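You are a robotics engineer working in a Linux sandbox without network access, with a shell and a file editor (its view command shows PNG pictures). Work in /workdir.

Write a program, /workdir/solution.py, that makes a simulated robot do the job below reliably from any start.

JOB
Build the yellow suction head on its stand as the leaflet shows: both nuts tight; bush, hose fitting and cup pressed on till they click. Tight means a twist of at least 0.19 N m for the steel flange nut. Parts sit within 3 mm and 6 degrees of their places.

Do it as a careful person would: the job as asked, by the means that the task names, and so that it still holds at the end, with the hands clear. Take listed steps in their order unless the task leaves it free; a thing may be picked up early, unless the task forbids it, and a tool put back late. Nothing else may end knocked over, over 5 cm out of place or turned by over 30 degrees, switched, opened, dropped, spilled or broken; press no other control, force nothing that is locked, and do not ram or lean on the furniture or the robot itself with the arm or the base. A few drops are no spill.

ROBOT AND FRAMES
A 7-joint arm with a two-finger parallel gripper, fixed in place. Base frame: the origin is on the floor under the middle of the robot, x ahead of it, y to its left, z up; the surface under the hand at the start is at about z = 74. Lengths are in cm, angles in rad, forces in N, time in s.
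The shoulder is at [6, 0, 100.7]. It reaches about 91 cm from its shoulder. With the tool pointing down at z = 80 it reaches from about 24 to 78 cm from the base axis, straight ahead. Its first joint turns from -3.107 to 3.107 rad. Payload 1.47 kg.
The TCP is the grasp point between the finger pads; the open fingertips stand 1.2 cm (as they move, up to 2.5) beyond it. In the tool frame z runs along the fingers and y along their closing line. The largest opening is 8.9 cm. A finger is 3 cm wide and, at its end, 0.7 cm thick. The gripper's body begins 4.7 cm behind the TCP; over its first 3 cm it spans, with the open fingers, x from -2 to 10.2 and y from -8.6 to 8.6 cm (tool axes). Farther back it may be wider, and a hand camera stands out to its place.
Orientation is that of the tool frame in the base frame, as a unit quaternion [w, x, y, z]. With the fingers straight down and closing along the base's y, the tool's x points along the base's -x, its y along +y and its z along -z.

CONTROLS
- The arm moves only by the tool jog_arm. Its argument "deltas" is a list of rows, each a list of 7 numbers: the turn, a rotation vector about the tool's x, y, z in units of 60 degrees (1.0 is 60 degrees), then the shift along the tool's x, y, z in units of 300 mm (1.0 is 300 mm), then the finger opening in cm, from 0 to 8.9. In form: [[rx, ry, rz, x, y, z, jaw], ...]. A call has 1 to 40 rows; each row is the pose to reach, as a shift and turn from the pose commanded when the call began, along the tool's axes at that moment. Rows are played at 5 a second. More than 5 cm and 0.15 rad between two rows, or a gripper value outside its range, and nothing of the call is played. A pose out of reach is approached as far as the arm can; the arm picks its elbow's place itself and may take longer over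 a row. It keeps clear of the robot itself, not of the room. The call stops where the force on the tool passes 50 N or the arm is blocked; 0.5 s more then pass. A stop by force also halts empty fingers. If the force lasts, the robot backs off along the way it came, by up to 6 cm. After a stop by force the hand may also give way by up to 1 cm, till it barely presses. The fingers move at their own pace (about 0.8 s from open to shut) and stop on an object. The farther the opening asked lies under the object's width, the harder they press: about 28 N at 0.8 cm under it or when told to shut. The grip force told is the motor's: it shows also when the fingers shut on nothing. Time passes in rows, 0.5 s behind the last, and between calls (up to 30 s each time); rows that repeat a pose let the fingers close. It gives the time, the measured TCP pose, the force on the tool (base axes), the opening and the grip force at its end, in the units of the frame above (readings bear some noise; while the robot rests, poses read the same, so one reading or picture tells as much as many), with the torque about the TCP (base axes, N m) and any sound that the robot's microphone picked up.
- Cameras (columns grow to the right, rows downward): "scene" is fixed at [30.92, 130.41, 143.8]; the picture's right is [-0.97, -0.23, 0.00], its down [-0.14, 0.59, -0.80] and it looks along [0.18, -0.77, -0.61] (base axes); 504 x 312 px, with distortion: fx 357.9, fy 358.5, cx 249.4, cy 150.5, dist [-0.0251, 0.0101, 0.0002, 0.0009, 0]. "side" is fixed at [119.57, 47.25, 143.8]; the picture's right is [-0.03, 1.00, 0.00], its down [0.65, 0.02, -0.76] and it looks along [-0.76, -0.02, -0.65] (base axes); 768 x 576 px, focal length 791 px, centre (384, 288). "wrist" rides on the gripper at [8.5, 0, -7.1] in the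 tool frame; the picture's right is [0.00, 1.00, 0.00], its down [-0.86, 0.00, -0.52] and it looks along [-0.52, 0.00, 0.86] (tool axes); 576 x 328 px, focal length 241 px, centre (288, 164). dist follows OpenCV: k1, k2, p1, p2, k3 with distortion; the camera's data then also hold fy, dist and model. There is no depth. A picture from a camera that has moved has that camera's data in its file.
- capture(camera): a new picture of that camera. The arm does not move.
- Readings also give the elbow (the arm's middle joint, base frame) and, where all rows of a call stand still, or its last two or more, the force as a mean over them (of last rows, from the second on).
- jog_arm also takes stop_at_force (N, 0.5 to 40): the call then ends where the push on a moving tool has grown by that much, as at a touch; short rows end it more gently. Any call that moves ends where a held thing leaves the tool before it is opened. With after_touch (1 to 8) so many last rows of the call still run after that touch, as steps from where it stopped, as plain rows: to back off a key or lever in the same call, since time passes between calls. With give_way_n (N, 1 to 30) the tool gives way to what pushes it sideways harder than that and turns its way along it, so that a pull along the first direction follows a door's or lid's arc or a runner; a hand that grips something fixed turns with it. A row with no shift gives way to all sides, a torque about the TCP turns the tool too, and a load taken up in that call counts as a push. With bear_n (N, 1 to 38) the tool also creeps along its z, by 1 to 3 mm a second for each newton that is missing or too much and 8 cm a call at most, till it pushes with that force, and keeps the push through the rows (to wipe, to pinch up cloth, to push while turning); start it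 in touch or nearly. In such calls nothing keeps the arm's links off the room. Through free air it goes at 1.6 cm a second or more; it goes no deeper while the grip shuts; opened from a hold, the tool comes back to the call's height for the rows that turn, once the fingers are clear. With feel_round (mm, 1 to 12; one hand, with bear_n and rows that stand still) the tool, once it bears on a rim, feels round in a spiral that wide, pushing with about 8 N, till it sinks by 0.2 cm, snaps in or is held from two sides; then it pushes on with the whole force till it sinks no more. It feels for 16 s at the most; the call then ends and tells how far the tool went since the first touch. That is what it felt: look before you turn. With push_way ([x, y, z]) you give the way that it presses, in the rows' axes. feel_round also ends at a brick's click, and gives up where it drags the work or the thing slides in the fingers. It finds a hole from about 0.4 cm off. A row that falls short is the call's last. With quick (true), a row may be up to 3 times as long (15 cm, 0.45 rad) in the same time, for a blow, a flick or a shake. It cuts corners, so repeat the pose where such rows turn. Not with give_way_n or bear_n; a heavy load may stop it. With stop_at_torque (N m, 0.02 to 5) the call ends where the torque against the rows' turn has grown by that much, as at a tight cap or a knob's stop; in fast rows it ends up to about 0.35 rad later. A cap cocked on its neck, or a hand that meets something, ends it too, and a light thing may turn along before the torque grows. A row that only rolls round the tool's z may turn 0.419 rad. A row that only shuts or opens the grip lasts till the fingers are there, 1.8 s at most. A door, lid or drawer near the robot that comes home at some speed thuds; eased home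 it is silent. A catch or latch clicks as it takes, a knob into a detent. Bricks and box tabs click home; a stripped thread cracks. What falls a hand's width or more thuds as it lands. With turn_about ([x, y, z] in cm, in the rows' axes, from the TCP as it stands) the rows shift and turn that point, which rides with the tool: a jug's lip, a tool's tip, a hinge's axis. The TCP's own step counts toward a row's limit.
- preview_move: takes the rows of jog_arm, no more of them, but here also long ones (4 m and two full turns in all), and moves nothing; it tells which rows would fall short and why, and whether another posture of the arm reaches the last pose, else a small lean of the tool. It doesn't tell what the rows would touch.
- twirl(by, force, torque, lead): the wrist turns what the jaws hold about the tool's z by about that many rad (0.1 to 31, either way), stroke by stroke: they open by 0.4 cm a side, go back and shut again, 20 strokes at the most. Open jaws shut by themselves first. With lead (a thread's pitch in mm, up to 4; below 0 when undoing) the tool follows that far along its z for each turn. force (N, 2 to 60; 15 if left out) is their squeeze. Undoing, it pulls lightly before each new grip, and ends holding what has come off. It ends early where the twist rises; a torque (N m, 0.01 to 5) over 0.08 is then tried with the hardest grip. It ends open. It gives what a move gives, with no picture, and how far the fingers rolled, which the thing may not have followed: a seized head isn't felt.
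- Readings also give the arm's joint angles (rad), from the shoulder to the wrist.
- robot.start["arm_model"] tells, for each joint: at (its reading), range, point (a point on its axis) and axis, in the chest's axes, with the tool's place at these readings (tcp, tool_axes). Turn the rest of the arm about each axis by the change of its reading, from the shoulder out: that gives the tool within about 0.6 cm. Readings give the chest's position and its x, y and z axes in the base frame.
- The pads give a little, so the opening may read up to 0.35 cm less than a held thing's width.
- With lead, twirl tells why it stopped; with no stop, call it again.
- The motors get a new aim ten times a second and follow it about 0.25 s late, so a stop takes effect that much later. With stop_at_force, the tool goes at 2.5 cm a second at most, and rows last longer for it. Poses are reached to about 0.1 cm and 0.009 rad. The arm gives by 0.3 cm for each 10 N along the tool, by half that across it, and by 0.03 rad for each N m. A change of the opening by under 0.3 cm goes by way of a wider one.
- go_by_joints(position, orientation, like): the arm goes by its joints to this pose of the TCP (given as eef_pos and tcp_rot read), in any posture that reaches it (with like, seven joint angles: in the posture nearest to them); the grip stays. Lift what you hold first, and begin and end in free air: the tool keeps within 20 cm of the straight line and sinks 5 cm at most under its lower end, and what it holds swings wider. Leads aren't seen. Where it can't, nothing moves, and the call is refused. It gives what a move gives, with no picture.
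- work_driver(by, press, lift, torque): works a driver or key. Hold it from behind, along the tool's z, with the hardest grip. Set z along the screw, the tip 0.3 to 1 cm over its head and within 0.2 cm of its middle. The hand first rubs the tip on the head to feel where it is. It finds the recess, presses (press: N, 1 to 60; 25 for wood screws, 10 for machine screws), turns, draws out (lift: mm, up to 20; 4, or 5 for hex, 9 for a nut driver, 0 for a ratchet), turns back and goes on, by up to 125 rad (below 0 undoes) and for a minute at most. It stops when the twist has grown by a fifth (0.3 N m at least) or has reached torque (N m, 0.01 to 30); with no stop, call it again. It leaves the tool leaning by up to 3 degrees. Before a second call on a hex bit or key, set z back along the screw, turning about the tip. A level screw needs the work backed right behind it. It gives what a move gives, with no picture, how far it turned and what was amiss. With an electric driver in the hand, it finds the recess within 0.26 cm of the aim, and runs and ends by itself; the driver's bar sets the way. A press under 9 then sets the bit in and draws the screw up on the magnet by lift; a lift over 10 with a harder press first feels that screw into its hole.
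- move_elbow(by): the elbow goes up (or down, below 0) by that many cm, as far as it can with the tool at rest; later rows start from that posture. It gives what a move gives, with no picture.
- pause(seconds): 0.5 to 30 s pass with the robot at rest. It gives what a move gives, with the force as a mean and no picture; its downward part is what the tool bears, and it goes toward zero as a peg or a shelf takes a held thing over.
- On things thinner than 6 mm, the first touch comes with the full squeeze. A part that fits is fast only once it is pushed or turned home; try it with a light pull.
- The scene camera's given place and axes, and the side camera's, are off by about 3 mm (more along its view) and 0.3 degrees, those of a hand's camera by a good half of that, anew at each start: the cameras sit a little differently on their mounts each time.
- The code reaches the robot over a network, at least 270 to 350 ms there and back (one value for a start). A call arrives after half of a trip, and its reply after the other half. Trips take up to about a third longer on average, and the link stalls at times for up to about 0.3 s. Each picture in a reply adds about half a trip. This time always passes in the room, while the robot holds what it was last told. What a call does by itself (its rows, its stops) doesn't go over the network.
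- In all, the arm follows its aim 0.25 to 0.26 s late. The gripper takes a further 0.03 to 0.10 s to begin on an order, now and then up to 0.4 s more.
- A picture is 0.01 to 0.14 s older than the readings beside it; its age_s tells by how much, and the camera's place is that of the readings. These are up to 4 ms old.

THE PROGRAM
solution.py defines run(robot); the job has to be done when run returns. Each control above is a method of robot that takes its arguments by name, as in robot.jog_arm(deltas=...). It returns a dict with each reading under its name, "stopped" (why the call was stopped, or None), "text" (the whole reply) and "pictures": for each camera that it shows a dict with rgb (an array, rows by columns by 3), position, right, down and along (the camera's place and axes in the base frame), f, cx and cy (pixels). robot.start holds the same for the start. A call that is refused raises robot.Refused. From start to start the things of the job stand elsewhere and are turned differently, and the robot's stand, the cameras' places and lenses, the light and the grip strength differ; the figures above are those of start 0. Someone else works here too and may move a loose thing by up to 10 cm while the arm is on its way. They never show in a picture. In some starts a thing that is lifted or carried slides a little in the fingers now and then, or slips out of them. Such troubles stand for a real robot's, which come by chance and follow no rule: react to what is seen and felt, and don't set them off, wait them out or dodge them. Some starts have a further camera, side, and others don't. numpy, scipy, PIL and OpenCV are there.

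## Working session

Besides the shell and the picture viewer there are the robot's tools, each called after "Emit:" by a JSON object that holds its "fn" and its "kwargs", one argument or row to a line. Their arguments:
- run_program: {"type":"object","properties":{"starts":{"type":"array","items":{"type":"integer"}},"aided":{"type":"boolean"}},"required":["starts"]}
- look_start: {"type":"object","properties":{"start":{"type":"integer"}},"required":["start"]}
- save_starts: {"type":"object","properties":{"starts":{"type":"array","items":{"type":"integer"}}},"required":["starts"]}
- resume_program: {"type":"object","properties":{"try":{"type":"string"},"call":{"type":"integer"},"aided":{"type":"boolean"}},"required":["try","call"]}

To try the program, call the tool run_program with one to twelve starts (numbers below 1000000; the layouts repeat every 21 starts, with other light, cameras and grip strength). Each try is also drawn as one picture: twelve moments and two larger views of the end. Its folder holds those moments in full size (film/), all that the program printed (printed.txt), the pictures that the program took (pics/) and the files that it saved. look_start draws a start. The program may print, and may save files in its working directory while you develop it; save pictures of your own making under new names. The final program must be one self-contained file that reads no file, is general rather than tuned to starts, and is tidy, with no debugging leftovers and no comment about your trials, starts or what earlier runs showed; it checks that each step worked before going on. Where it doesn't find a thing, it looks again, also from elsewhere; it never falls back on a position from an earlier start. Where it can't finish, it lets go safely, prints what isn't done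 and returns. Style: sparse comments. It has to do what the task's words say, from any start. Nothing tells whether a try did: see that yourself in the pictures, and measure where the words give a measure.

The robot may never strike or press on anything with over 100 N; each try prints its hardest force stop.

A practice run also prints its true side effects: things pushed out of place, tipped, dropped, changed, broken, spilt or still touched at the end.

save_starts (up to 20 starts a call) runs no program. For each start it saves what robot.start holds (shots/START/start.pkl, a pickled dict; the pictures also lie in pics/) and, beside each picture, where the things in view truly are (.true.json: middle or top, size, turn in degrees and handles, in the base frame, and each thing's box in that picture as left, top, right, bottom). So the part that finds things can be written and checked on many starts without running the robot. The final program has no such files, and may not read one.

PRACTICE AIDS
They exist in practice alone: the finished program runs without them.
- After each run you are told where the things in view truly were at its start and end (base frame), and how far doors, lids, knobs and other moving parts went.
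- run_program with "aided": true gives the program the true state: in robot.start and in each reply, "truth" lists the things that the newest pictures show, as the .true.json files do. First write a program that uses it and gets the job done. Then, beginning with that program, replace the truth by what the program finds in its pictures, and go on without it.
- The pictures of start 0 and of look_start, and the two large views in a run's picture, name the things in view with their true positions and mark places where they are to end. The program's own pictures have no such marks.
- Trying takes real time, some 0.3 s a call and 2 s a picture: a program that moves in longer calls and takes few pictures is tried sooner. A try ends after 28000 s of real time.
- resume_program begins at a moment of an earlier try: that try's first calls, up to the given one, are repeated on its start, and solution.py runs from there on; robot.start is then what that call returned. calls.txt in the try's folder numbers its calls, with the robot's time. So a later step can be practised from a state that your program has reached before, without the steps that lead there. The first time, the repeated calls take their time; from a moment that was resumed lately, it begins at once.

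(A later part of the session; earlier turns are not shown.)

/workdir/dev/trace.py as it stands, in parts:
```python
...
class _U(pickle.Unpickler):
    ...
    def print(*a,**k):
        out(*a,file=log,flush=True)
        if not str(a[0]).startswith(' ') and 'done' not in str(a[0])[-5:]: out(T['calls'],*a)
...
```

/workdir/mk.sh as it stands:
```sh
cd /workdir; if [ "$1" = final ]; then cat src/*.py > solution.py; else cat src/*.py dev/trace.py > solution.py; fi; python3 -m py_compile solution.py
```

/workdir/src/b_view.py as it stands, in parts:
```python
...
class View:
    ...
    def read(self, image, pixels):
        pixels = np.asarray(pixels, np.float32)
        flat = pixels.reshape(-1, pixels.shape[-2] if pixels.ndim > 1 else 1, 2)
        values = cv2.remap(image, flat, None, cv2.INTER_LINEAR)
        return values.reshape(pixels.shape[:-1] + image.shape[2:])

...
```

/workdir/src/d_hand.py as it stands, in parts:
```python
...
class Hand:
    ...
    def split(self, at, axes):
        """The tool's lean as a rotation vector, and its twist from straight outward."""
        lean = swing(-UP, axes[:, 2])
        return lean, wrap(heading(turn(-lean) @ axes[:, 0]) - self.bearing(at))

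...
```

Emit:
{"fn": "run_program", "kwargs": {
  "starts": [400,401,402,403,404,405,406,407,408,409,410,411]
}}

```text
start 400: the program ran to its end; ended at 1299 s after 401 calls; force stops 0; side effects: none; picture: runs/032_start400/film.png
truly, at the start (base frame, cm): flange disc middle [57.6, 22.3, 75.2], turned -35.0 degrees; suction arm middle [36.0, 50.6, 76.1], turned 45.0 degrees; cup stem middle [65.1, 31.4, 76.9], turned -96.0 degrees; steel flange nut middle [47.3, 31.2, 75.5], turned -4.0 degrees; steel flange nut middle [60.0, 44.1, 74.7], turned 116.0 degrees; guide bush middle [73.6, 34.5, 75.0], turned -81.0 degrees; hose fitting middle [62.1, 35.2, 76.2], turned -9.0 degrees; suction cup middle [54.1, 53.7, 75.1], turned -2.0 degrees; riser block middle [64.5, 14.6, 75.4], turned -43.0 degrees; suction head board middle [48.8, 38.2, 75.5], turned -45.0 degrees; flange stand middle [49.4, 40.7, 78.7], turned -45.0 degrees; jig plate middle [79.4, 8.7, 77.1], turned -45.0 degrees; card jig board middle [79.2, 7.8, 75.1], turned -45.0 degrees
truly, at the end (base frame, cm): flange disc middle [46.4, 43.8, 80.2], turned -45.0 degrees; suction arm middle [49.7, 40.5, 81.1], turned -45.0 degrees; cup stem middle [54.5, 35.7, 82.7], turned -91.0 degrees; steel flange nut middle [44.5, 42.0, 82.3], turned -19.0 degrees; steel flange nut middle [48.0, 45.5, 82.3], turned 93.0 degrees; guide bush middle [54.5, 35.6, 81.7], turned 12.0 degrees; hose fitting middle [51.1, 39.0, 82.1], turned -16.0 degrees; suction cup middle [54.5, 35.7, 85.2], turned -17.0 degrees; flange stand middle [49.5, 40.6, 78.7], turned -45.0 degrees; suction head board middle [48.8, 38.2, 75.5], turned -45.0 degrees; grey spacer middle [71.0, 47.5, 74.8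], turned -45.0 degrees; riser block middle [64.5, 14.6, 75.4], turned -43.0 degrees; metal card middle [76.2, 46.7, 74.3], turned -45.0 degrees; metal card middle [76.2, 46.7, 74.2], turned -45.0 degrees; grey spacer middle [75.1, 51.7, 74.8], turned -45.0 degrees
the flange disc isn't where it was
looking for the flange disc
flange disc: done
suction arm: done
flange nut: done
flange nut: done
hose fitting: done
guide bush: done
cup stem: done
suction cup: done

start 401: the program ran to its end; ended at 1467 s after 428 calls; force stops 0; side effects: none; picture: runs/032_start401/film.png
truly, at the start (base frame, cm): flange disc middle [50.5, 29.4, 75.2], turned -35.0 degrees; suction arm middle [28.9, 57.6, 76.1], turned 45.0 degrees; cup stem middle [62.3, 40.9, 76.1], turned 20.0 degrees; steel flange nut middle [45.0, 55.7, 75.5], turned -43.0 degrees; steel flange nut middle [52.6, 54.1, 74.7], turned 7.0 degrees; guide bush middle [42.4, 31.7, 75.8], turned -128.0 degrees; hose fitting middle [52.0, 40.0, 76.2], turned -104.0 degrees; suction cup middle [34.9, 40.6, 75.9], turned -79.0 degrees; riser block middle [57.4, 21.7, 75.4], turned -43.0 degrees
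truly, at the end (base frame, cm): flange disc middle [39.2, 51.0, 80.2], turned -45.0 degrees; suction arm middle [42.5, 47.6, 81.1], turned -46.0 degrees; cup stem middle [47.3, 42.8, 82.7], turned 13.0 degrees; steel flange nut middle [41.0, 52.7, 82.3], turned -45.0 degrees; steel flange nut middle [37.4, 49.2, 82.3], turned -32.0 degrees; guide bush middle [47.3, 42.7, 81.7], turned -63.0 degrees; hose fitting middle [44.0, 46.1, 82.1], turned 57.0 degrees; suction cup middle [47.3, 42.8, 85.2], turned -91.0 degrees; flange stand middle [42.4, 47.7, 78.7], turned -45.0 degrees; suction head board middle [41.7, 45.3, 75.5], turned -45.0 degrees; grey spacer middle [63.9, 54.6, 74.8], turned -45.0 degrees; riser block middle [57.4, 21.7, 75.4], turned -43.0 degrees; metal card middle [69.1, 53.8, 74.3], turned -45.0 degrees; metal card middle [69.1, 53.8, 74.2], turned -45.0 degrees; metal card middle [69.1, 53.8, 74.1], turned -46.0 degrees; metal card middle [69.1, 53.7, 74.0], turned -45.0 degrees
flange disc: done
suction arm: done
flange nut: done
flange nut: done
hose fitting: done
the guide bush isn't where it was
looking for the guide bush
guide bush: done
cup stem: done
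suction cup: done

start 402: the program ran to its end; ended at 1182 s after 376 calls; force stops 0; side effects: none; picture: runs/032_start402/film.png
truly, at the start (base frame, cm): flange disc middle [50.5, 36.4, 75.2], turned -35.0 degrees; suction arm middle [28.9, 64.7, 76.1], turned 45.0 degrees; cup stem middle [65.0, 49.9, 76.1], turned -99.0 degrees; steel flange nut middle [30.5, 53.9, 75.5], turned -45.0 degrees; steel flange nut middle [59.1, 46.8, 75.5], turned -44.0 degrees; guide bush middle [40.9, 40.3, 75.8], turned -45.0 degrees; hose fitting middle [57.2, 50.7, 76.2], turned 47.0 degrees; suction cup middle [39.0, 45.4, 75.9], turned -45.0 degrees; brass clamp nut middle [77.6, 7.7, 75.5], turned -45.0 degrees; riser block middle [57.4, 28.7, 75.4], turned -43.0 degrees; jig plate middle [72.3, 22.8, 77.1], turned -45.0 degrees; card jig board middle [72.1, 21.9, 75.1], turned -45.0 degrees; end stop middle [81.7, 11.7, 75.8], turned -50.0 degrees
truly, at the end (base frame, cm): flange disc middle [39.2, 58.0, 80.2], turned -45.0 degrees; suction arm middle [42.5, 54.6, 81.1], turned -45.0 degrees; cup stem middle [47.3, 49.8, 82.7], turned -105.0 degrees; steel flange nut middle [37.4, 56.2, 82.3], turned -52.0 degrees; steel flange nut middle [40.9, 59.8, 82.3], turned -73.0 degrees; guide bush middle [47.3, 49.8, 81.7], turned 23.0 degrees; hose fitting middle [44.0, 53.1, 82.1], turned 126.0 degrees; suction cup middle [47.3, 49.8, 85.2], turned -90.0 degrees; flange stand middle [42.4, 54.8, 78.7], turned -45.0 degrees; suction head board middle [41.7, 52.4, 75.5], turned -45.0 degrees; grey spacer middle [63.9, 61.6, 74.8], turned -45.0 degrees; riser block middle [57.4, 28.7, 75.4], turned -43.0 degrees; metal card middle [69.1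, 60.8, 74.3], turned -45.0 degrees; grey spacer middle [68.1, 65.8, 74.8], turned -45.0 degrees
flange disc: done
suction arm: done
flange nut: done
flange nut: done
hose fitting: done
guide bush: done
cup stem: done
suction cup: done

start 403: the program ran to its end; ended at 1282 s after 400 calls; force stops 0; side effects: none; picture: runs/032_start403/film.png
truly, at the start (base frame, cm): flange disc middle [43.5, 29.4, 75.2], turned -35.0 degrees; suction arm middle [21.8, 57.6, 76.1], turned 45.0 degrees; cup stem middle [53.2, 45.6, 74.8], turned -5.0 degrees; steel flange nut middle [40.2, 59.9, 74.7], turned -27.0 degrees; steel flange nut middle [27.7, 42.6, 75.5], turned -45.0 degrees; guide bush middle [36.2, 34.1, 75.8], turned -45.0 degrees; hose fitting middle [42.3, 53.9, 75.4], turned -177.0 degrees; suction cup middle [31.9, 38.3, 75.9], turned -45.0 degrees; flange stand middle [35.3, 47.7, 78.7], turned -45.0 degrees; suction head board middle [34.6, 45.3, 75.5], turned -45.0 degrees; suction head leaflet middle [5.0, 73.7, 85.1], turned -45.0 degrees
truly, at the end (base frame, cm): flange disc middle [32.1, 50.9, 80.2], turned -45.0 degrees; suction arm middle [35.5, 47.6, 81.1], turned -45.0 degrees; cup stem middle [40.3, 42.8, 82.7], turned 17.0 degrees; steel flange nut middle [33.9, 52.7, 82.3], turned -10.0 degrees; steel flange nut middle [30.4, 49.2, 82.3], turned -31.0 degrees; guide bush middle [40.3, 42.8, 81.7], turned 25.0 degrees; hose fitting middle [37.0, 46.2, 82.1], turned -159.0 degrees; suction cup middle [40.3, 42.8, 85.2], turned -92.0 degrees; flange stand middle [35.3, 47.8, 78.7], turned -45.0 degrees; suction head board middle [34.7, 45.3, 75.5], turned -45.0 degrees; grey spacer middle [56.8, 54.5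, 74.8], turned -45.0 degrees; riser block middle [50.3, 21.7, 75.4], turned -43.0 degrees; metal card middle [62.0, 53.8, 74.3], turned -45.0 degrees; grey spacer middle [61.0, 58.7, 74.8], turned -45.0 degrees
flange disc: done
suction arm: done
flange nut: done
the flange nut has left the fingers
looking for the flange nut
flange nut: done
hose fitting: done
guide bush: done
cup stem: done
suction cup: done

start 404: the program ran to its end; ended at 1182 s after 333 calls; force stops 0; side effects: none; picture: runs/032_start404/film.png
truly, at the start (base frame, cm): flange disc middle [54.1, 18.8, 75.2], turned -35.0 degrees; suction arm middle [32.4, 47.0, 76.1], turned 45.0 degrees; cup stem middle [53.3, 27.2, 76.9], turned -127.0 degrees; steel flange nut middle [30.3, 35.6, 75.5], turned -28.0 degrees; steel flange nut middle [45.9, 23.6, 75.5], turned -60.0 degrees; guide bush middle [42.2, 27.8, 75.8], turned -175.0 degrees; hose fitting middle [51.3, 44.0, 75.4], turned -115.0 degrees; suction cup middle [64.8, 28.5, 75.9], turned -14.0 degrees; riser block middle [60.9, 11.1, 75.4], turned -43.0 degrees; jig plate middle [75.9, 5.1, 77.1], turned -45.0 degrees; card jig board middle [75.7, 4.3, 75.1], turned -45.0 degrees; brass clamp nut middle [81.2, -10.0, 75.5], turned -45.0 degrees; end stop middle [85.2, -6.0, 75.8], turned -50.0 degrees
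truly, at the end (base frame, cm): flange disc middle [42.7, 40.3, 80.2], turned -46.0 degrees; suction arm middle [46.0, 37.0, 81.1], turned -46.0 degrees; cup stem middle [50.8, 32.1, 82.7], turned -180.0 degrees; steel flange nut middle [44.5, 42.1, 82.3], turned -53.0 degrees; steel flange nut middle [40.9, 38.6, 82.3], turned -132.0 degrees; guide bush middle [50.7, 32.1, 81.7], turned 117.0 degrees; hose fitting middle [47.5, 35.4, 82.1], turned -113.0 degrees; suction cup middle [50.8, 32.1, 85.2], turned -3.0 degrees; flange stand middle [45.9, 37.2, 78.7], turned -45.0 degrees; suction head board middle [45.2, 34.7, 75.5], turned -45.0 degrees; grey spacer middle [67.4, 43.9, 74.8], turned -45.0 degrees; riser block middle [60.9, 11.1, 75.4], turned -43.0 degrees; metal card middle [72.6, 43.2, 74.3], turned -45.0 degrees; metal card middle [72.7, 43.2, 74.2], turned -45.0 degrees; metal card middle [72.7, 43.2, 74.1], turned -46.0 degrees; metal card middle [72.7, 43.1, 74.0], turned -45.0 degrees
flange disc: done
suction arm: done
flange nut: done
flange nut: done
hose fitting: done
guide bush: done
cup stem: done
suction cup: done

start 405: the program ran to its end; ended at 1331 s after 432 calls; force stops 0; side effects: none; picture: runs/032_start405/film.png
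truly, at the start (base frame, cm): flange disc middle [47.0, 25.8, 75.2], turned -35.0 degrees; suction arm middle [25.4, 54.1, 76.1], turned 45.0 degrees; cup stem middle [56.8, 37.1, 76.9], turned 121.0 degrees; steel flange nut middle [46.2, 50.5, 75.1], turned 138.0 degrees; steel flange nut middle [53.8, 46.6, 74.7], turned -177.0 degrees; guide bush middle [37.3, 33.7, 75.8], turned 120.0 degrees; hose fitting middle [40.9, 52.4, 76.2], turned -54.0 degrees; suction cup middle [51.7, 31.6, 75.9], turned -28.0 degrees; riser block middle [53.9, 18.1, 75.4], turned -43.0 degrees; jig plate middle [68.8, 12.2, 77.1], turned -45.0 degrees; card jig board middle [68.6, 11.3, 75.1], turned -45.0 degrees; suction head board middle [38.2, 41.7, 75.5], turned -45.0 degrees; flange stand middle [38.8, 44.2, 78.7], turned -45.0 degrees
truly, at the end (base frame, cm): flange disc middle [35.6, 47.3, 80.2], turned -45.0 degrees; suction arm middle [39.0, 44.0, 81.1], turned -45.0 degrees; cup stem middle [43.8, 39.2, 82.7], turned 133.0 degrees; steel flange nut middle [37.4, 49.1, 82.3], turned 143.0 degrees; steel flange nut middle [33.9, 45.6, 82.3], turned -157.0 degrees; guide bush middle [43.8, 39.2, 81.7], turned -161.0 degrees; hose fitting middle [40.5, 42.5, 82.1], turned -44.0 degrees; suction cup middle [43.8, 39.2, 85.2], turned -60.0 degrees; flange stand middle [38.8, 44.2, 78.7], turned -45.0 degrees; suction head board middle [38.2, 41.7, 75.5], turned -45.0 degrees; grey spacer middle [60.4, 51.0, 74.8], turned -45.0 degrees; riser block middle [53.9, 18.1, 75.4], turned -43.0 degrees; metal card middle [65.5, 50.2, 74.3], turned -45.0 degrees; grey spacer middle [64.5, 55.2, 74.8], turned -45.0 degrees
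flange disc: done
suction arm: done
flange nut: done
flange nut: done
hose fitting: done
looking for the guide bush
guide bush: done
cup stem: done
suction cup: done

start 406: the program crashed; ended at 666 s after 180 calls; force stops 0; side effects: none; picture: runs/032_start406/film.png
truly, at the start (base frame, cm): flange disc middle [43.5, 29.4, 75.2], turned -35.0 degrees; suction arm middle [21.8, 57.6, 76.1], turned 45.0 degrees; cup stem middle [49.1, 42.0, 76.9], turned 102.0 degrees; steel flange nut middle [23.5, 46.8, 75.5], turned -45.0 degrees; steel flange nut middle [27.7, 42.6, 75.5], turned -45.0 degrees; guide bush middle [48.2, 35.2, 75.8], turned -97.0 degrees; hose fitting middle [53.5, 44.9, 75.4], turned 124.0 degrees; suction cup middle [31.9, 38.3, 75.9], turned -45.0 degrees; flange stand middle [35.3, 47.7, 78.7], turned -45.0 degrees; suction head board middle [34.6, 45.3, 75.5], turned -45.0 degrees; riser block middle [50.3, 21.7, 75.4], turned -43.0 degrees
truly, at the end (base frame, cm): flange disc middle [30.7, 48.3, 80.2], turned -33.0 degrees; suction arm middle [34.4, 45.5, 81.1], turned -35.0 degrees; cup stem middle [49.1, 42.0, 76.9], turned 102.0 degrees; steel flange nut middle [29.2, 46.2, 82.3], turned -63.0 degrees; steel flange nut middle [27.7, 42.6, 75.5], turned -45.0 degrees; guide bush middle [48.2, 35.3, 75.8], turned -97.0 degrees; hose fitting middle [53.5, 44.9, 75.4], turned 124.0 degrees; suction cup middle [31.9, 38.4, 75.9], turned -45.0 degrees; flange stand middle [34.4, 45.8, 78.7], turned -33.0 degrees; suction head board middle [34.6, 45.3, 75.5], turned -45.0 degrees; grey spacer middle [56.8, 54.5, 74.8], turned -45.0 degrees; metal card middle [62.0, 53.8, 74.3], turned -45.0 degrees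; grey spacer middle [61.0, 58.7, 74.8], turned -45.0 degrees; metal card middle [62.1, 53.8, 74.2], turned -45.0 degrees; metal card middle [62.1, 53.7, 74.0], turned -45.0 degrees; riser block middle [50.3, 21.7, 75.4], turned -43.0 degrees
flange disc: done
suction arm: done
the flange nut isn't home
the flange nut isn't home
Traceback (most recent call last):
  File "solution.py", line 1832, in run
    job.build(step)
    ~~~~~~~~~^^^^^^
  File "solution.py", line 1788, in build
    part, views = self.on_seat(step)
                  ~~~~~~~~~~~~^^^^^^
  File "solution.py", line 1701, in on_seat
    self.follow_stand(views)
    ~~~~~~~~~~~~~~~~~^^^^^^^
  File "solution.py", line 1685, in follow_stand
    bench, x = self.bench, follow(views, self.bench)
                           ~~~~~~^^^^^^^^^^^^^^^^^^^
  File "solution.py", line 746, in follow
    fits = [refine(views, build, [x, y, 0, 0], [0.15, 0.15, 0.002, 0.02], (4, 3, 2, 1.5, 1.5))
            ~~~~~~^^^^^^^^^^^^^^^^^^^^^^^^^^^^^^^^^^^^^^^^^^^^^^^^^^^^^^^^^^^^^^^^^^^^^^^^^^^^
  File "solution.py", line 323, in refine
    weights = np.concatenate([t[5] for t in terms])
ValueError: need at least one array to concatenate

start 407: the program ran to its end; ended at 1321 s after 351 calls; force stops 0; side effects: none; picture: runs/032_start407/film.png
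truly, at the start (base frame, cm): flange disc middle [43.3, 32.0, 75.2], turned 131.0 degrees; suction arm middle [21.8, 57.6, 76.1], turned 45.0 degrees; cup stem middle [34.3, 59.1, 76.9], turned 134.0 degrees; steel flange nut middle [38.8, 56.4, 75.0], turned -71.0 degrees; steel flange nut middle [53.8, 45.1, 74.7], turned 86.0 degrees; guide bush middle [27.4, 44.8, 75.8], turned 56.0 degrees; hose fitting middle [53.7, 34.9, 76.2], turned 122.0 degrees; suction cup middle [49.2, 50.6, 75.1], turned 18.0 degrees; flange stand middle [35.3, 47.7, 78.7], turned -45.0 degrees; suction head leaflet middle [4.1, 73.8, 85.1], turned -44.0 degrees; suction head board middle [34.6, 45.3, 75.5], turned -45.0 degrees
truly, at the end (base frame, cm): flange disc middle [32.1, 50.9, 80.2], turned 134.0 degrees; suction arm middle [35.4, 47.5, 81.1], turned -45.0 degrees; cup stem middle [40.2, 42.7, 82.7], turned 135.0 degrees; steel flange nut middle [33.8, 52.6, 82.3], turned 12.0 degrees; steel flange nut middle [30.3, 49.1, 82.3], turned 103.0 degrees; guide bush middle [40.1, 42.6, 81.7], turned 136.0 degrees; hose fitting middle [36.8, 46.0, 82.1], turned 172.0 degrees; suction cup middle [40.2, 42.7, 85.2], turned 21.0 degrees; flange stand middle [35.2, 47.7, 78.7], turned -45.0 degrees; suction head board middle [34.6, 45.2, 75.5], turned -45.0 degrees; grey spacer middle [56.8, 54.5, 74.8], turned -45.0 degrees; riser block middle [50.3, 21.7, 75.4], turned -43.0 degrees; metal card middle [62.0, 53.8, 74.3], turned -45.0 degrees; metal card middle [62.1, 53.8, 74.2], turned -45.0 degrees; metal card middle [62.1, 53.7, 74.0], turned -45.0 degrees; grey spacer middle [61.0, 58.7, 74.8], turned -45.0 degrees
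flange disc: done
suction arm: done
flange nut: done
flange nut: done
hose fitting: done
guide bush: done
cup stem: done
suction cup: done

start 408: the program ran to its end; ended at 1143 s after 363 calls; force stops 0; side effects: none; picture: runs/032_start408/film.png
truly, at the start (base frame, cm): flange disc middle [48.1, 20.7, 75.2], turned 133.0 degrees; suction arm middle [32.4, 47.0, 76.1], turned 45.0 degrees; cup stem middle [60.0, 41.3, 76.1], turned -47.0 degrees; steel flange nut middle [34.9, 30.0, 75.1], turned 142.0 degrees; steel flange nut middle [57.7, 31.4, 75.5], turned 115.0 degrees; guide bush middle [64.9, 33.0, 75.0], turned -147.0 degrees; hose fitting middle [47.4, 47.7, 75.4], turned -79.0 degrees; suction cup middle [54.7, 27.2, 75.9], turned 45.0 degrees; flange stand middle [45.9, 37.1, 78.7], turned -45.0 degrees; suction head board middle [45.2, 34.7, 75.5], turned -45.0 degrees; suction head leaflet middle [16.8, 64.7, 85.1], turned -44.0 degrees; riser block middle [60.9, 11.1, 75.4], turned -43.0 degrees; grey spacer middle [67.4, 43.9, 74.8], turned -45.0 degrees
truly, at the end (base frame, cm): flange disc middle [42.6, 40.4, 80.2], turned 135.0 degrees; suction arm middle [46.0, 37.1, 81.1], turned -45.0 degrees; cup stem middle [50.8, 32.2, 82.7], turned -59.0 degrees; steel flange nut middle [44.4, 42.1, 82.3], turned 63.0 degrees; steel flange nut middle [40.9, 38.6, 82.3], turned -166.0 degrees; guide bush middle [50.8, 32.2, 81.7], turned 133.0 degrees; hose fitting middle [47.5, 35.6, 82.1], turned -85.0 degrees; suction cup middle [50.8, 32.2, 85.2], turned 63.0 degrees; flange stand middle [45.8, 37.2, 78.7], turned -45.0 degrees; suction head board middle [45.2, 34.7, 75.5], turned -45.0 degrees; grey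 spacer middle [67.4, 43.9, 74.8], turned -45.0 degrees; riser block middle [60.9, 11.1, 75.4], turned -43.0 degrees; metal card middle [72.6, 43.2, 74.3], turned -45.0 degrees; grey spacer middle [71.6, 48.1, 74.8], turned -45.0 degrees
flange disc: done
suction arm: done
flange nut: done
flange nut: done
hose fitting: done
guide bush: done
cup stem: done
suction cup: done

start 409: the program ran to its end; ended at 1171 s after 379 calls; force stops 0; side effects: none; picture: runs/032_start409/film.png
truly, at the start (base frame, cm): flange disc middle [54.6, 27.0, 75.2], turned -118.0 degrees; suction arm middle [32.4, 54.1, 76.1], turned 45.0 degrees; cup stem middle [47.2, 53.8, 76.9], turned -20.0 degrees; steel flange nut middle [34.1, 43.3, 75.5], turned -45.0 degrees; steel flange nut middle [38.3, 39.0, 75.5], turned -45.0 degrees; guide bush middle [59.0, 33.0, 75.8], turned 66.0 degrees; hose fitting middle [57.5, 44.5, 75.4], turned 76.0 degrees; suction cup middle [42.6, 34.8, 75.9], turned -45.0 degrees; riser block middle [60.9, 18.1, 75.4], turned -43.0 degrees; jig plate middle [75.9, 12.2, 77.1], turned -45.0 degrees; card jig board middle [75.7, 11.3, 75.1], turned -45.0 degrees; brass clamp nut middle [81.2, -2.9, 75.5], turned -45.0 degrees; end stop middle [85.2, 1.1, 75.8], turned -50.0 degrees
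truly, at the end (base frame, cm): flange disc middle [42.7, 47.6, 80.2], turned -45.0 degrees; suction arm middle [46.0, 44.1, 81.1], turned -46.0 degrees; cup stem middle [50.7, 39.3, 82.7], turned -23.0 degrees; steel flange nut middle [40.9, 45.7, 82.3], turned -53.0 degrees; steel flange nut middle [44.4, 49.2, 82.3], turned -65.0 degrees; guide bush middle [50.7, 39.2, 81.7], turned 76.0 degrees; hose fitting middle [47.5, 42.6, 82.1], turned 74.0 degrees; suction cup middle [50.7, 39.3, 85.2], turned -84.0 degrees; flange stand middle [45.8, 44.3, 78.7], turned -45.0 degrees; suction head board middle [45.2, 41.8, 75.5], turned -45.0 degrees; grey spacer middle [67.4, 51.0, 74.8], turned -45.0 degrees; riser block middle [60.9, 18.1, 75.4], turned -43.0 degrees; metal card middle [72.6, 50.2, 74.3], turned -45.0 degrees; metal card middle [72.7, 50.3, 74.2], turned -45.0 degrees; metal card middle [72.7, 50.1, 74.0], turned -45.0 degrees; grey spacer middle [71.6, 55.2, 74.8], turned -45.0 degrees
the flange disc isn't where it was
looking for the flange disc
flange disc: done
suction arm: done
flange nut: done
flange nut: done
hose fitting: done
guide bush: done
cup stem: done
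suction cup: done

start 410: the program ran to its end; ended at 1098 s after 352 calls; force stops 0; side effects: none; picture: runs/032_start410/film.png
truly, at the start (base frame, cm): flange disc middle [40.2, 35.6, 75.2], turned 130.0 degrees; suction arm middle [25.4, 61.2, 76.1], turned 45.0 degrees; cup stem middle [59.0, 40.9, 76.9], turned -155.0 degrees; steel flange nut middle [25.6, 50.3, 75.5], turned 110.0 degrees; steel flange nut middle [31.2, 46.1, 75.5], turned -45.0 degrees; guide bush middle [45.3, 61.2, 75.0], turned 128.0 degrees; hose fitting middle [54.0, 49.7, 75.4], turned -175.0 degrees; suction cup middle [32.6, 40.5, 75.9], turned 0.0 degrees; suction head leaflet middle [10.1, 78.7, 85.1], turned -46.0 degrees
truly, at the end (base frame, cm): flange disc middle [35.6, 54.4, 80.2], turned 135.0 degrees; suction arm middle [39.0, 51.1, 81.1], turned -45.0 degrees; cup stem middle [43.8, 46.4, 82.7], turned -167.0 degrees; steel flange nut middle [33.8, 52.6, 82.3], turned 45.0 degrees; steel flange nut middle [37.3, 56.2, 82.3], turned -45.0 degrees; guide bush middle [43.8, 46.4, 81.7], turned -171.0 degrees; hose fitting middle [40.5, 49.7, 82.1], turned -156.0 degrees; suction cup middle [43.8, 46.4, 85.2], turned -29.0 degrees; flange stand middle [38.8, 51.2, 78.7], turned -45.0 degrees; suction head board middle [38.2, 48.8, 75.5], turned -45.0 degrees; riser block middle [53.9, 25.2, 75.4], turned -43.0 degrees; metal card middle [65.5, 57.3, 74.3], turned -45.0 degrees
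flange disc: done
suction arm: done
flange nut: done
flange nut: done
hose fitting: done
guide bush: done
cup stem: done
suction cup: done

start 411: the program ran to its end; ended at 1277 s after 398 calls; force stops 0; side effects: none; picture: runs/032_start411/film.png
truly, at the start (base frame, cm): flange disc middle [40.9, 27.7, 75.2], turned 92.0 degrees; suction arm middle [21.8, 57.6, 76.1], turned 45.0 degrees; cup stem middle [30.0, 42.2, 76.9], turned 94.0 degrees; steel flange nut middle [21.3, 44.8, 75.5], turned -114.0 degrees; steel flange nut middle [44.5, 54.1, 74.7], turned 134.0 degrees; guide bush middle [47.8, 36.8, 75.8], turned 111.0 degrees; hose fitting middle [39.3, 58.5, 74.8], turned -25.0 degrees; suction cup middle [54.6, 39.2, 75.9], turned -80.0 degrees; riser block middle [50.3, 21.7, 75.4], turned -43.0 degrees; suction head board middle [34.6, 45.3, 75.5], turned -45.0 degrees; flange stand middle [35.3, 47.7, 78.7], turned -45.0 degrees; jig plate middle [65.3, 15.7, 77.1], turned -45.0 degrees; card jig board middle [65.0, 14.9, 75.1], turned -45.0 degrees
truly, at the end (base frame, cm): flange disc middle [32.1, 51.0, 80.2], turned 135.0 degrees; suction arm middle [35.4, 47.6, 81.1], turned -45.0 degrees; cup stem middle [40.2, 42.8, 82.7], turned 75.0 degrees; steel flange nut middle [30.3, 49.1, 82.3], turned -166.0 degrees; steel flange nut middle [33.8, 52.7, 82.3], turned 111.0 degrees; guide bush middle [40.2, 42.8, 81.7], turned 92.0 degrees; hose fitting middle [36.9, 46.1, 82.1], turned 40.0 degrees; suction cup middle [40.2, 42.8, 85.2], turned -79.0 degrees; flange stand middle [35.3, 47.7, 78.7], turned -45.0 degrees; suction head board middle [34.6, 45.3, 75.5], turned -45.0 degrees; grey spacer middle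 [56.8, 54.5, 74.8], turned -45.0 degrees; riser block middle [50.3, 21.7, 75.4], turned -43.0 degrees; metal card middle [62.0, 53.8, 74.3], turned -45.0 degrees; metal card middle [62.1, 53.8, 74.2], turned -45.0 degrees; metal card middle [62.1, 53.8, 74.1], turned -46.0 degrees; metal card middle [62.1, 53.7, 74.0], turned -45.0 degrees
flange disc: done
suction arm: done
flange nut: done
flange nut: done
looking for the hose fitting
hose fitting: done
guide bush: done
cup stem: done
suction cup: done
```

```bash
cd /workdir && cd runs/032_start406 && ls . pics film | head -120 && sed -n 85,181p calls.txt | awk '{printf "%s:%s:%s  ", $1,$2,$4} END {print ""}'
```

```text
.:
calls.txt
film
film.png
pics
printed.txt
solution.py

film:
00_0s.png
01_31s.png
02_52s.png
03_106s.png
04_136s.png
05_162s.png
06_197s.png
07_238s.png
08_279s.png
09_333s.png
10_523s.png
11_666s.png

pics:
000_scene.json
000_scene.png
000_side.json
000_side.png
000_wrist.json
000_wrist.png
005_wrist.json
005_wrist.png
008_wrist.json
008_wrist.png
011_wrist.json
011_wrist.png
013_wrist.json
013_wrist.png
016_wrist.json
016_wrist.png
018_wrist.json
018_wrist.png
021_wrist.json
021_wrist.png
023_wrist.json
023_wrist.png
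026_wrist.json
026_wrist.png
028_wrist.json
028_wrist.png
031_wrist.json
031_wrist.png
033_wrist.json
033_wrist.png
042_wrist.json
042_wrist.png
044_wrist.json
044_wrist.png
047_wrist.json
047_wrist.png
050_wrist.json
050_wrist.png
061_wrist.json
061_wrist.png
075_wrist.json
075_wrist.png
078_wrist.json
078_wrist.png
080_wrist.json
080_wrist.png
082_wrist.json
082_wrist.png
085_wrist.json
085_wrist.png
088_wrist.json
088_wrist.png
090_wrist.json
090_wrist.png
101_wrist.json
101_wrist.png
114_wrist.json
114_wrist.png
117_wrist.json
117_wrist.png
119_wrist.json
119_wrist.png
121_wrist.json
121_wrist.png
124_wrist.json
124_wrist.png
126_wrist.json
126_wrist.png
128_wrist.json
128_wrist.png
139_wrist.json
139_wrist.png
154_wrist.json
154_wrist.png
156_wrist.json
156_wrist.png
158_wrist.json
158_wrist.png
181_wrist.json
181_wrist.png
183_wrist.json
183_wrist.png
185_wrist.json
185_wrist.png
188_wrist.json
188_wrist.png
191_wrist.json
191_wrist.png
193_wrist.json
193_wrist.png
207_wrist.json
207_wrist.png
209_wrist.json
209_wrist.png
211_wrist.json
211_wrist.png
85:228.5:jog_arm  86:229.7:jog_arm  87:230.8:jog_arm  88:231.8:jog_arm  89:238.0:jog_arm  90:239.9:jog_arm  91:241.9:jog_arm  92:245.2:jog_arm  93:245.6:capture  94:250.9:jog_arm  95:251.2:capture  96:255.7:jog_arm  97:256.0:capture  98:259.8:jog_arm  99:260.2:capture  100:264.6:jog_arm  101:265.0:capture  102:269.6:jog_arm  103:270.0:capture  104:274.3:jog_arm  105:274.6:capture  106:277.9:jog_arm  107:279.1:jog_arm  108:280.3:jog_arm  109:281.4:jog_arm  110:282.5:jog_arm  111:284.8:jog_arm  112:286.8:jog_arm  113:288.5:jog_arm  114:291.0:jog_arm  115:291.3:capture  116:292.9:jog_arm  117:294.1:jog_arm  118:295.2:jog_arm  119:296.2:jog_arm  120:297.3:jog_arm  121:298.4:jog_arm  122:299.4:jog_arm  123:301.5:jog_arm  124:308.6:jog_arm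  125:310.5:jog_arm  126:312.8:jog_arm  127:315.9:jog_arm  128:316.2:capture  129:321.5:jog_arm  130:321.8:capture  131:326.3:jog_arm  132:326.6:capture  133:333.1:jog_arm  134:335.8:jog_arm  135:336.8:jog_arm  136:337.9:jog_arm  137:339.0:jog_arm  138:340.0:jog_arm  139:342.3:jog_arm  140:402.1:twirl  141:403.6:jog_arm  142:405.4:jog_arm  143:474.4:twirl  144:475.9:jog_arm  145:477.8:jog_arm  146:522.4:twirl  147:524.1:jog_arm  148:526.2:jog_arm  149:528.0:jog_arm  150:533.8:jog_arm  151:534.1:capture  152:538.6:jog_arm  153:539.0:capture  154:544.2:jog_arm  155:544.6:capture  156:548.1:jog_arm  157:549.8:jog_arm  158:550.2:capture  159:555.5:jog_arm  160:555.8:capture  161:560.3:jog_arm  162:560.6:capture  163:567.2:jog_arm  164:569.7:jog_arm  165:570.7:jog_arm  166:571.8:jog_arm  167:572.8:jog_arm  168:573.9:jog_arm  169:576.1:jog_arm  170:640.6:twirl  171:642.4:jog_arm  172:644.4:jog_arm  173:646.5:jog_arm  174:651.9:jog_arm  175:652.2:capture  176:656.7:jog_arm  177:657.0:capture  178:662.3:jog_arm  179:662.7:capture  180:666.2:jog_arm  
```

View /workdir/runs/032_start406/film.png

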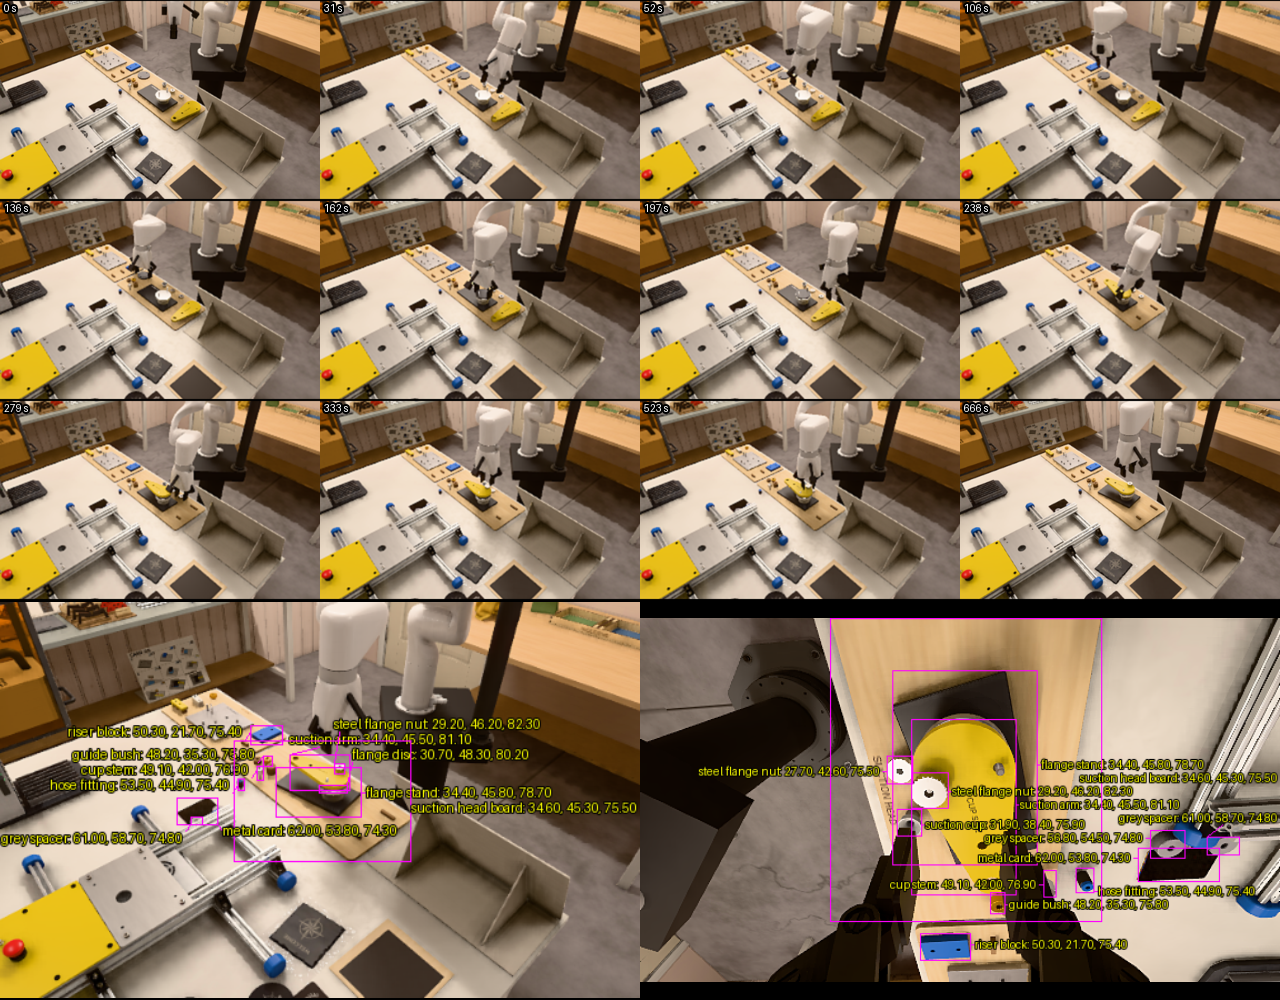

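```bash
cd /workdir/runs/032_start406/pics && python3 - <<'E'
import cv2,numpy as np
ns=[154,156,158,181,183,185,188,191,193,207,209,211]
im=[cv2.imread(f'{n}_wrist.png') for n in ns]
im=[cv2.putText(i,str(n),(5,20),0,0.7,(0,0,255),2) for i,n in zip(im,ns)]
cv2.imwrite('/tmp/a.png',np.vstack([np.hstack(im[k:k+3]) for k in range(0,12,3)]))
E
cat 181_wrist.json; cat ../printed.txt | head -5
```

```text
{"position": [33.14, 41.71, 95.19], "right": [-0.947, -0.3212, 0.0006], "down": [-0.2713, 0.8009, 0.5339], "along": [-0.1719, 0.5054, -0.8455], "f": 241.1, "cx": 288.0, "cy": 164.0, "age_s": 0.026}flange disc: done
suction arm: done
the flange nut isn't home
the flange nut isn't home
Traceback (most recent call last):
```

View /tmp/a.png

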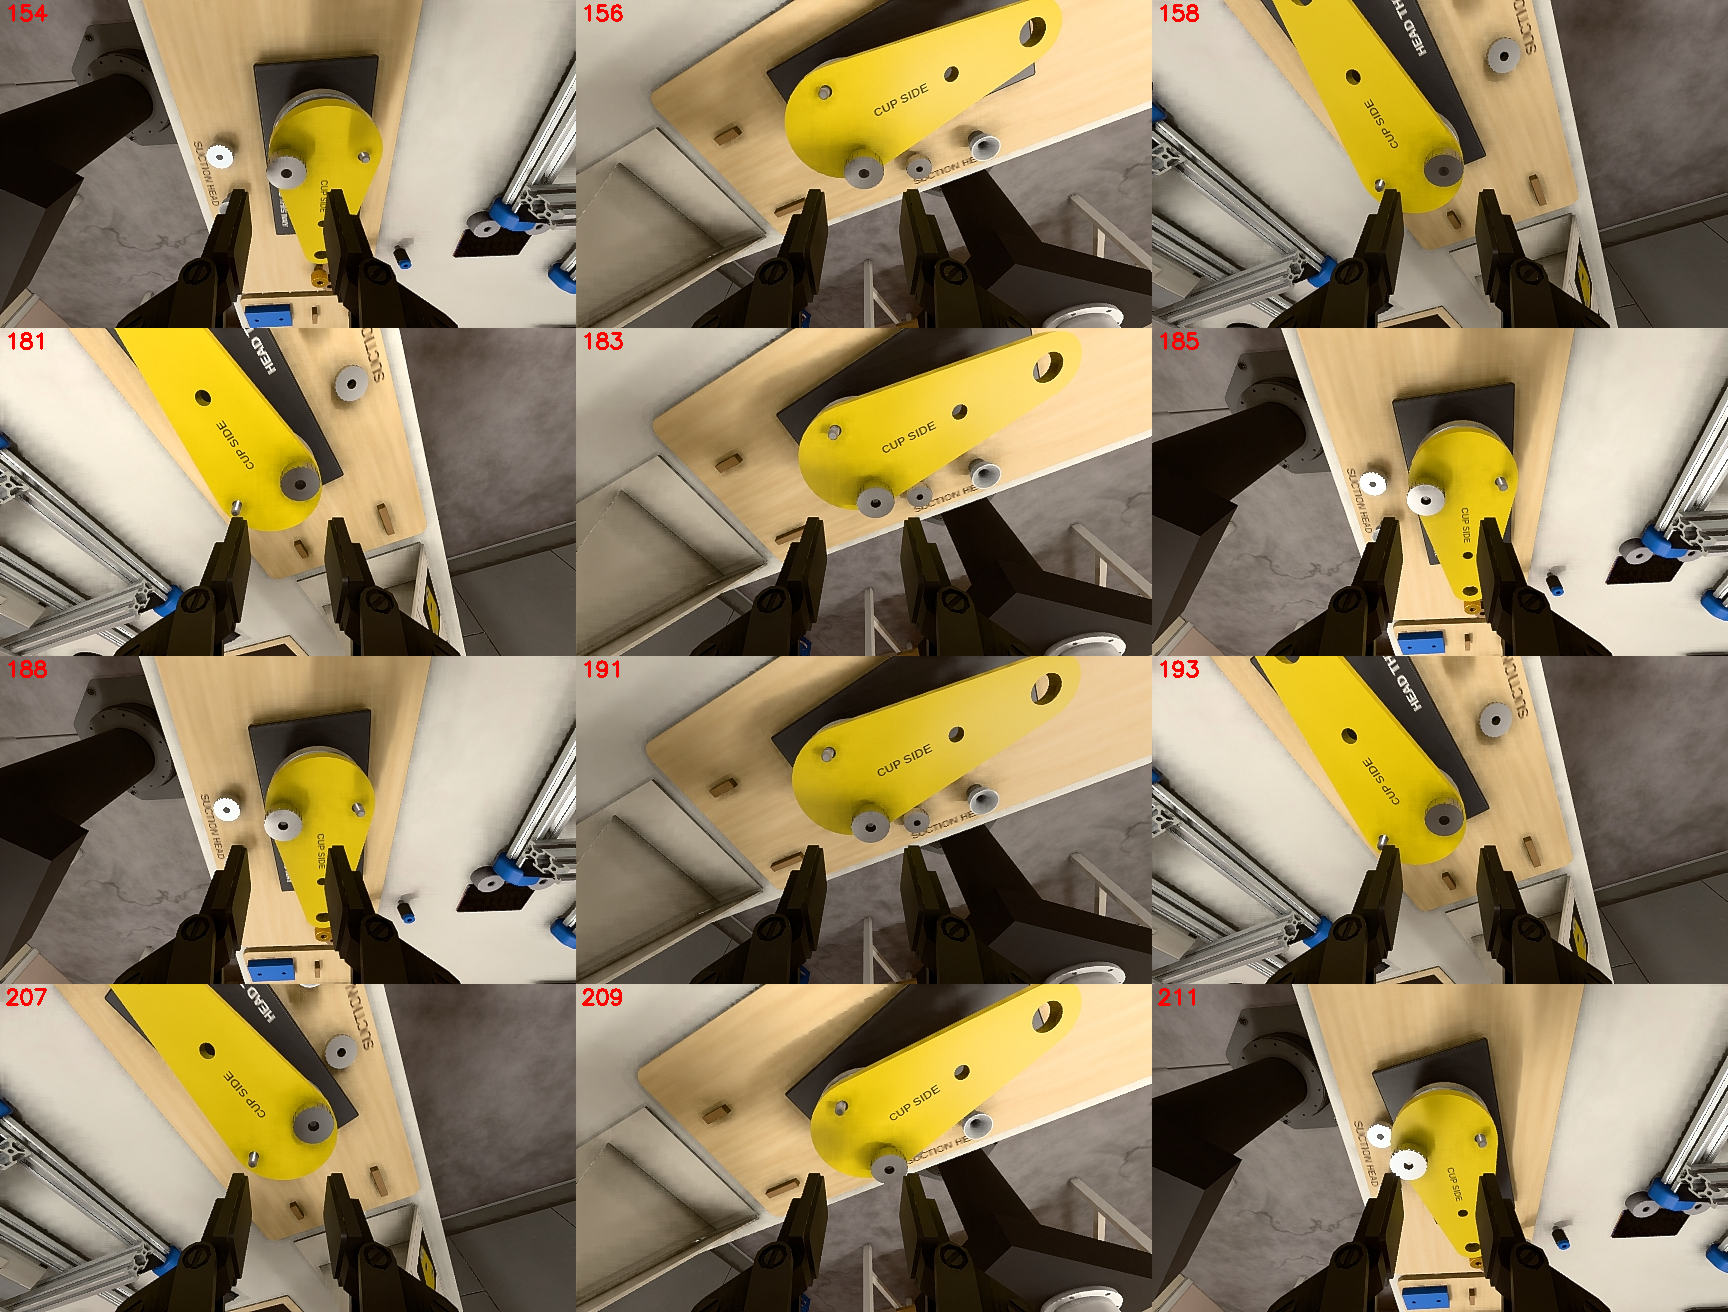

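```bash
cd /workdir && python3 - <<'E'
import glob,re,numpy as np
for d in sorted(glob.glob('runs/02[6-9]_*')+glob.glob('runs/031_*')):
    L=open(d+'/log.txt').read().split('\n')
    last=None; tw=[]
    for l in L:
        if 'twirl' in l:
            m=re.search(r'at\[(.*?)\].*rolled: ([\d.]+)(.*)',l)
            tw.append((np.array(m[1].split(),float),float(m[2]),m[3]))
        m=re.search(r'on_seat.* o\[(.*?)\] arm',l)
        if m:
            o=np.array(m[1].split(),float)
            if tw:
                sh=np.linalg.norm((o-last)[:2])
                print(d[5:].replace('start',''),f'{sh:.2f}',[round(t[1],1) for t in tw],tw[-1][2][12:50] if 'rose to the torque' not in tw[-1][2] else '', np.round(tw[-1][0],2)) if sh>0.15 or 'rose to the torque' not in tw[-1][2] else None
            tw=[]; last=o
E
sh mk.sh
```

```text
027_221 0.00 [18.0, 18.0, 8.4] it turns too hard, or the strokes slip [0.01 2.51 9.94]
028_222 0.00 [18.0, 18.0, 14.0, 15.7, 14.3]  [0.07 2.65 9.94]
028_226 0.00 [18.0, 18.0, 2.4] the grip shut on nothing  [ 0.04 -2.57 10.69]
028_226 0.27 [6.5] it turns too hard, or the strokes slip [ 0.08 -2.84 10.76]
028_227 0.00 [18.0, 18.0, 3.3] it turns too hard, or the strokes slip [-0.04 -2.5  10.04]
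```

Emit:
{"fn": "run_program", "kwargs": {
  "starts": [406]
}}

```text
start 406: the program ran to its end; ended at 1777 s after 583 calls; force stops 0; side effects: none; picture: runs/033_start406/film.png
truly, at the start (base frame, cm): flange disc middle [43.5, 29.4, 75.2], turned -35.0 degrees; suction arm middle [21.8, 57.6, 76.1], turned 45.0 degrees; cup stem middle [49.1, 42.0, 76.9], turned 102.0 degrees; steel flange nut middle [23.5, 46.8, 75.5], turned -45.0 degrees; steel flange nut middle [27.7, 42.6, 75.5], turned -45.0 degrees; guide bush middle [48.2, 35.2, 75.8], turned -97.0 degrees; hose fitting middle [53.5, 44.9, 75.4], turned 124.0 degrees; suction cup middle [31.9, 38.3, 75.9], turned -45.0 degrees; flange stand middle [35.3, 47.7, 78.7], turned -45.0 degrees; suction head board middle [34.6, 45.3, 75.5], turned -45.0 degrees; riser block middle [50.3, 21.7, 75.4], turned -43.0 degrees
truly, at the end (base frame, cm): flange disc middle [32.1, 50.9, 80.2], turned -45.0 degrees; suction arm middle [35.4, 47.5, 81.1], turned -45.0 degrees; cup stem middle [40.2, 42.6, 82.7], turned 106.0 degrees; steel flange nut middle [30.3, 49.1, 82.3], turned -52.0 degrees; steel flange nut middle [33.9, 52.6, 82.3], turned -49.0 degrees; guide bush middle [40.2, 42.7, 81.7], turned -42.0 degrees; hose fitting middle [36.9, 46.0, 82.1], turned 141.0 degrees; suction cup middle [40.2, 42.6, 85.2], turned -86.0 degrees; flange stand middle [35.3, 47.7, 78.7], turned -45.0 degrees; suction head board middle [34.7, 45.3, 75.5], turned -45.0 degrees; grey spacer middle [56.8, 54.5, 74.8], turned -45.0 degrees; riser block middle [50.3, 21.7, 75.4], turned -43.0 degrees; metal card middle [62.0, 53.8, 74.3], turned -45.0 degrees; metal card middle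 [62.1, 53.8, 74.2], turned -45.0 degrees; metal card middle [62.1, 53.7, 74.0], turned -45.0 degrees; grey spacer middle [61.0, 58.7, 74.8], turned -45.0 degrees
39 the flange disc isn't where it was
46 looking for the flange disc
305 the guide bush has left the fingers
312 looking for the guide bush
375 the guide bush has left the fingers
382 looking for the guide bush
```

```bash
cd /workdir && grep -E "twirl|on_seat" runs/033_start406/log.txt | cut -c1-240 | head -16; python3 - <<'E'
import glob,re,numpy as np
# durations of twirl calls and rolled amounts
rows=[]
for d in sorted(glob.glob('runs/02[6-9]_*')+glob.glob('runs/03[123]_*')):
    C=[l.split() for l in open(d+'/calls.txt')]
    dur=[(int(c[0]),round(float(c[1])-float(p[1]))) for p,c in zip(C,C[1:]) if c[3]=='twirl']
    if d.startswith('runs/03'): print(d[5:],[x[1] for x in dur])
E
cp solution.py /tmp/trace_033.py
cat > solution.py <<'E'
def run(robot):
    print(robot.start["text"])
E
```

```text
  [46 148s] on_seat v19 <disc [-0.04  0.06  5.32] t1 m0.39> NONE o[32.2  50.94 74.71] arm  cpu1
  [101 308s] on_seat v37 <disc [-0.03  0.09  5.8 ] t0 m0.55> off[-0.03  0.09 -0.  ] o[32.2  50.94 74.71] arm  cpu1
  [133 384s] on_seat v45 < arm [ 0.06 -0.06  7.01] t4 m0.69> off[ 0.06 -0.06  0.21] o[32.2  50.94 74.71] arm  cpu1
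  [164 452s] on_seat v53 < nut [ 0.   -2.52  8.11] t1 m0.58> off[ 0.   -0.02  0.61] o[32.2  50.94 74.71] arm < arm [ 0.08 -0.1   7.05] t4 m0.59> cpu1
    [172] twirl {} at[ 0.01 -2.62 10.12] F[-0.04  0.04  0.02] w3.58 fingers rolled: 17.994 
    [175] twirl {} at[ 0.   -2.63  9.84] F[-0.03 -0.16  0.08] w3.6 fingers rolled: 16.057 
    [178] twirl {} at[-0.08 -2.59  9.83] F[ 0.2   0.16 -0.01] w3.59 fingers rolled: 4.206 | stopped: the twist at the wrist rose to the torque asked for 
  [187 661s] on_seat v56 < nut [ 0.03 -2.53  7.51] t2 m0.53> off[ 0.03 -0.03  0.01] o[32.2  50.94 74.71] arm < arm [ 0.04 -0.06  6.79] t0 m0.59> cpu2
  [221 734s] on_seat v64 < nut [-0.02  2.48  8.09] t1 m0.58> off[-0.02 -0.02  0.59] o[32.2  50.94 74.71] arm < arm [ 0.03 -0.09  6.8 ] t0 m0.58> cpu1
    [229] twirl {} at[-0.05  2.38 10.09] F[ 0.01 -0.05  0.1 ] w3.59 fingers rolled: 17.994 
    [232] twirl {} at[0.   2.32 9.93] F[ 0.07  0.1  -0.26] w3.52 fingers rolled: 16.581 
    [235] twirl {} at[-0.05  2.43  9.9 ] F[ 0.   -0.08 -0.08] w3.53 fingers rolled: 3.997 | stopped: the twist at the wrist rose to the torque asked for 
  [244 936s] on_seat v67 < nut [0.04 2.47 7.52] t1 m0.59> off[ 0.04 -0.03  0.02] o[32.2  50.94 74.71] arm < arm [ 0.05 -0.07  6.78] t0 m0.60> cpu2
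  [277 1008s] on_seat v75 <ting [ 6.86 -0.1   7.48] t0 m0.71> off[0.   0.01 0.13] o[32.2  50.94 74.71] arm < arm [ 0.06 -0.06  6.79] t0 m0.55> cpu1
  [289 1040s] on_seat v78 <ting [ 6.85 -0.12  7.36] t0 m0.71> off[-0.01 -0.01  0.01] o[32.2  50.94 74.71] arm < arm [ 0.06 -0.07  6.77] t0 m0.54> cpu1
  [312 1100s] on_seat v85 <bush [11.45 -0.27  7.66] t13 m0.14> NONE o[32.2  50.94 74.71] arm < arm [ 0.06 -0.07  6.79] t1 m0.64> cpu1
031_start415 [62, 60, 41, 60, 68, 26]
032_start400 [60, 68, 44, 60, 67, 34]
032_start401 [60, 59, 64, 61, 60, 67, 63, 23]
032_start402 [62, 67, 36, 60, 67, 24]
032_start403 [60, 67, 56, 60, 66, 27]
032_start404 [61, 61, 62, 46, 60, 68, 56]
032_start405 [60, 68, 23, 61, 69, 22]
032_start406 [60, 69, 45, 64]
032_start407 [62, 67, 25, 61, 59, 73, 70, 69, 59]
032_start408 [60, 68, 25, 60, 66, 23]
032_start409 [61, 59, 33, 60, 67, 24]
032_start410 [62, 68, 27, 60, 67, 24]
032_start411 [60, 68, 24, 60, 68, 23]
033_start406 [60, 60, 42, 60, 59, 42]
```

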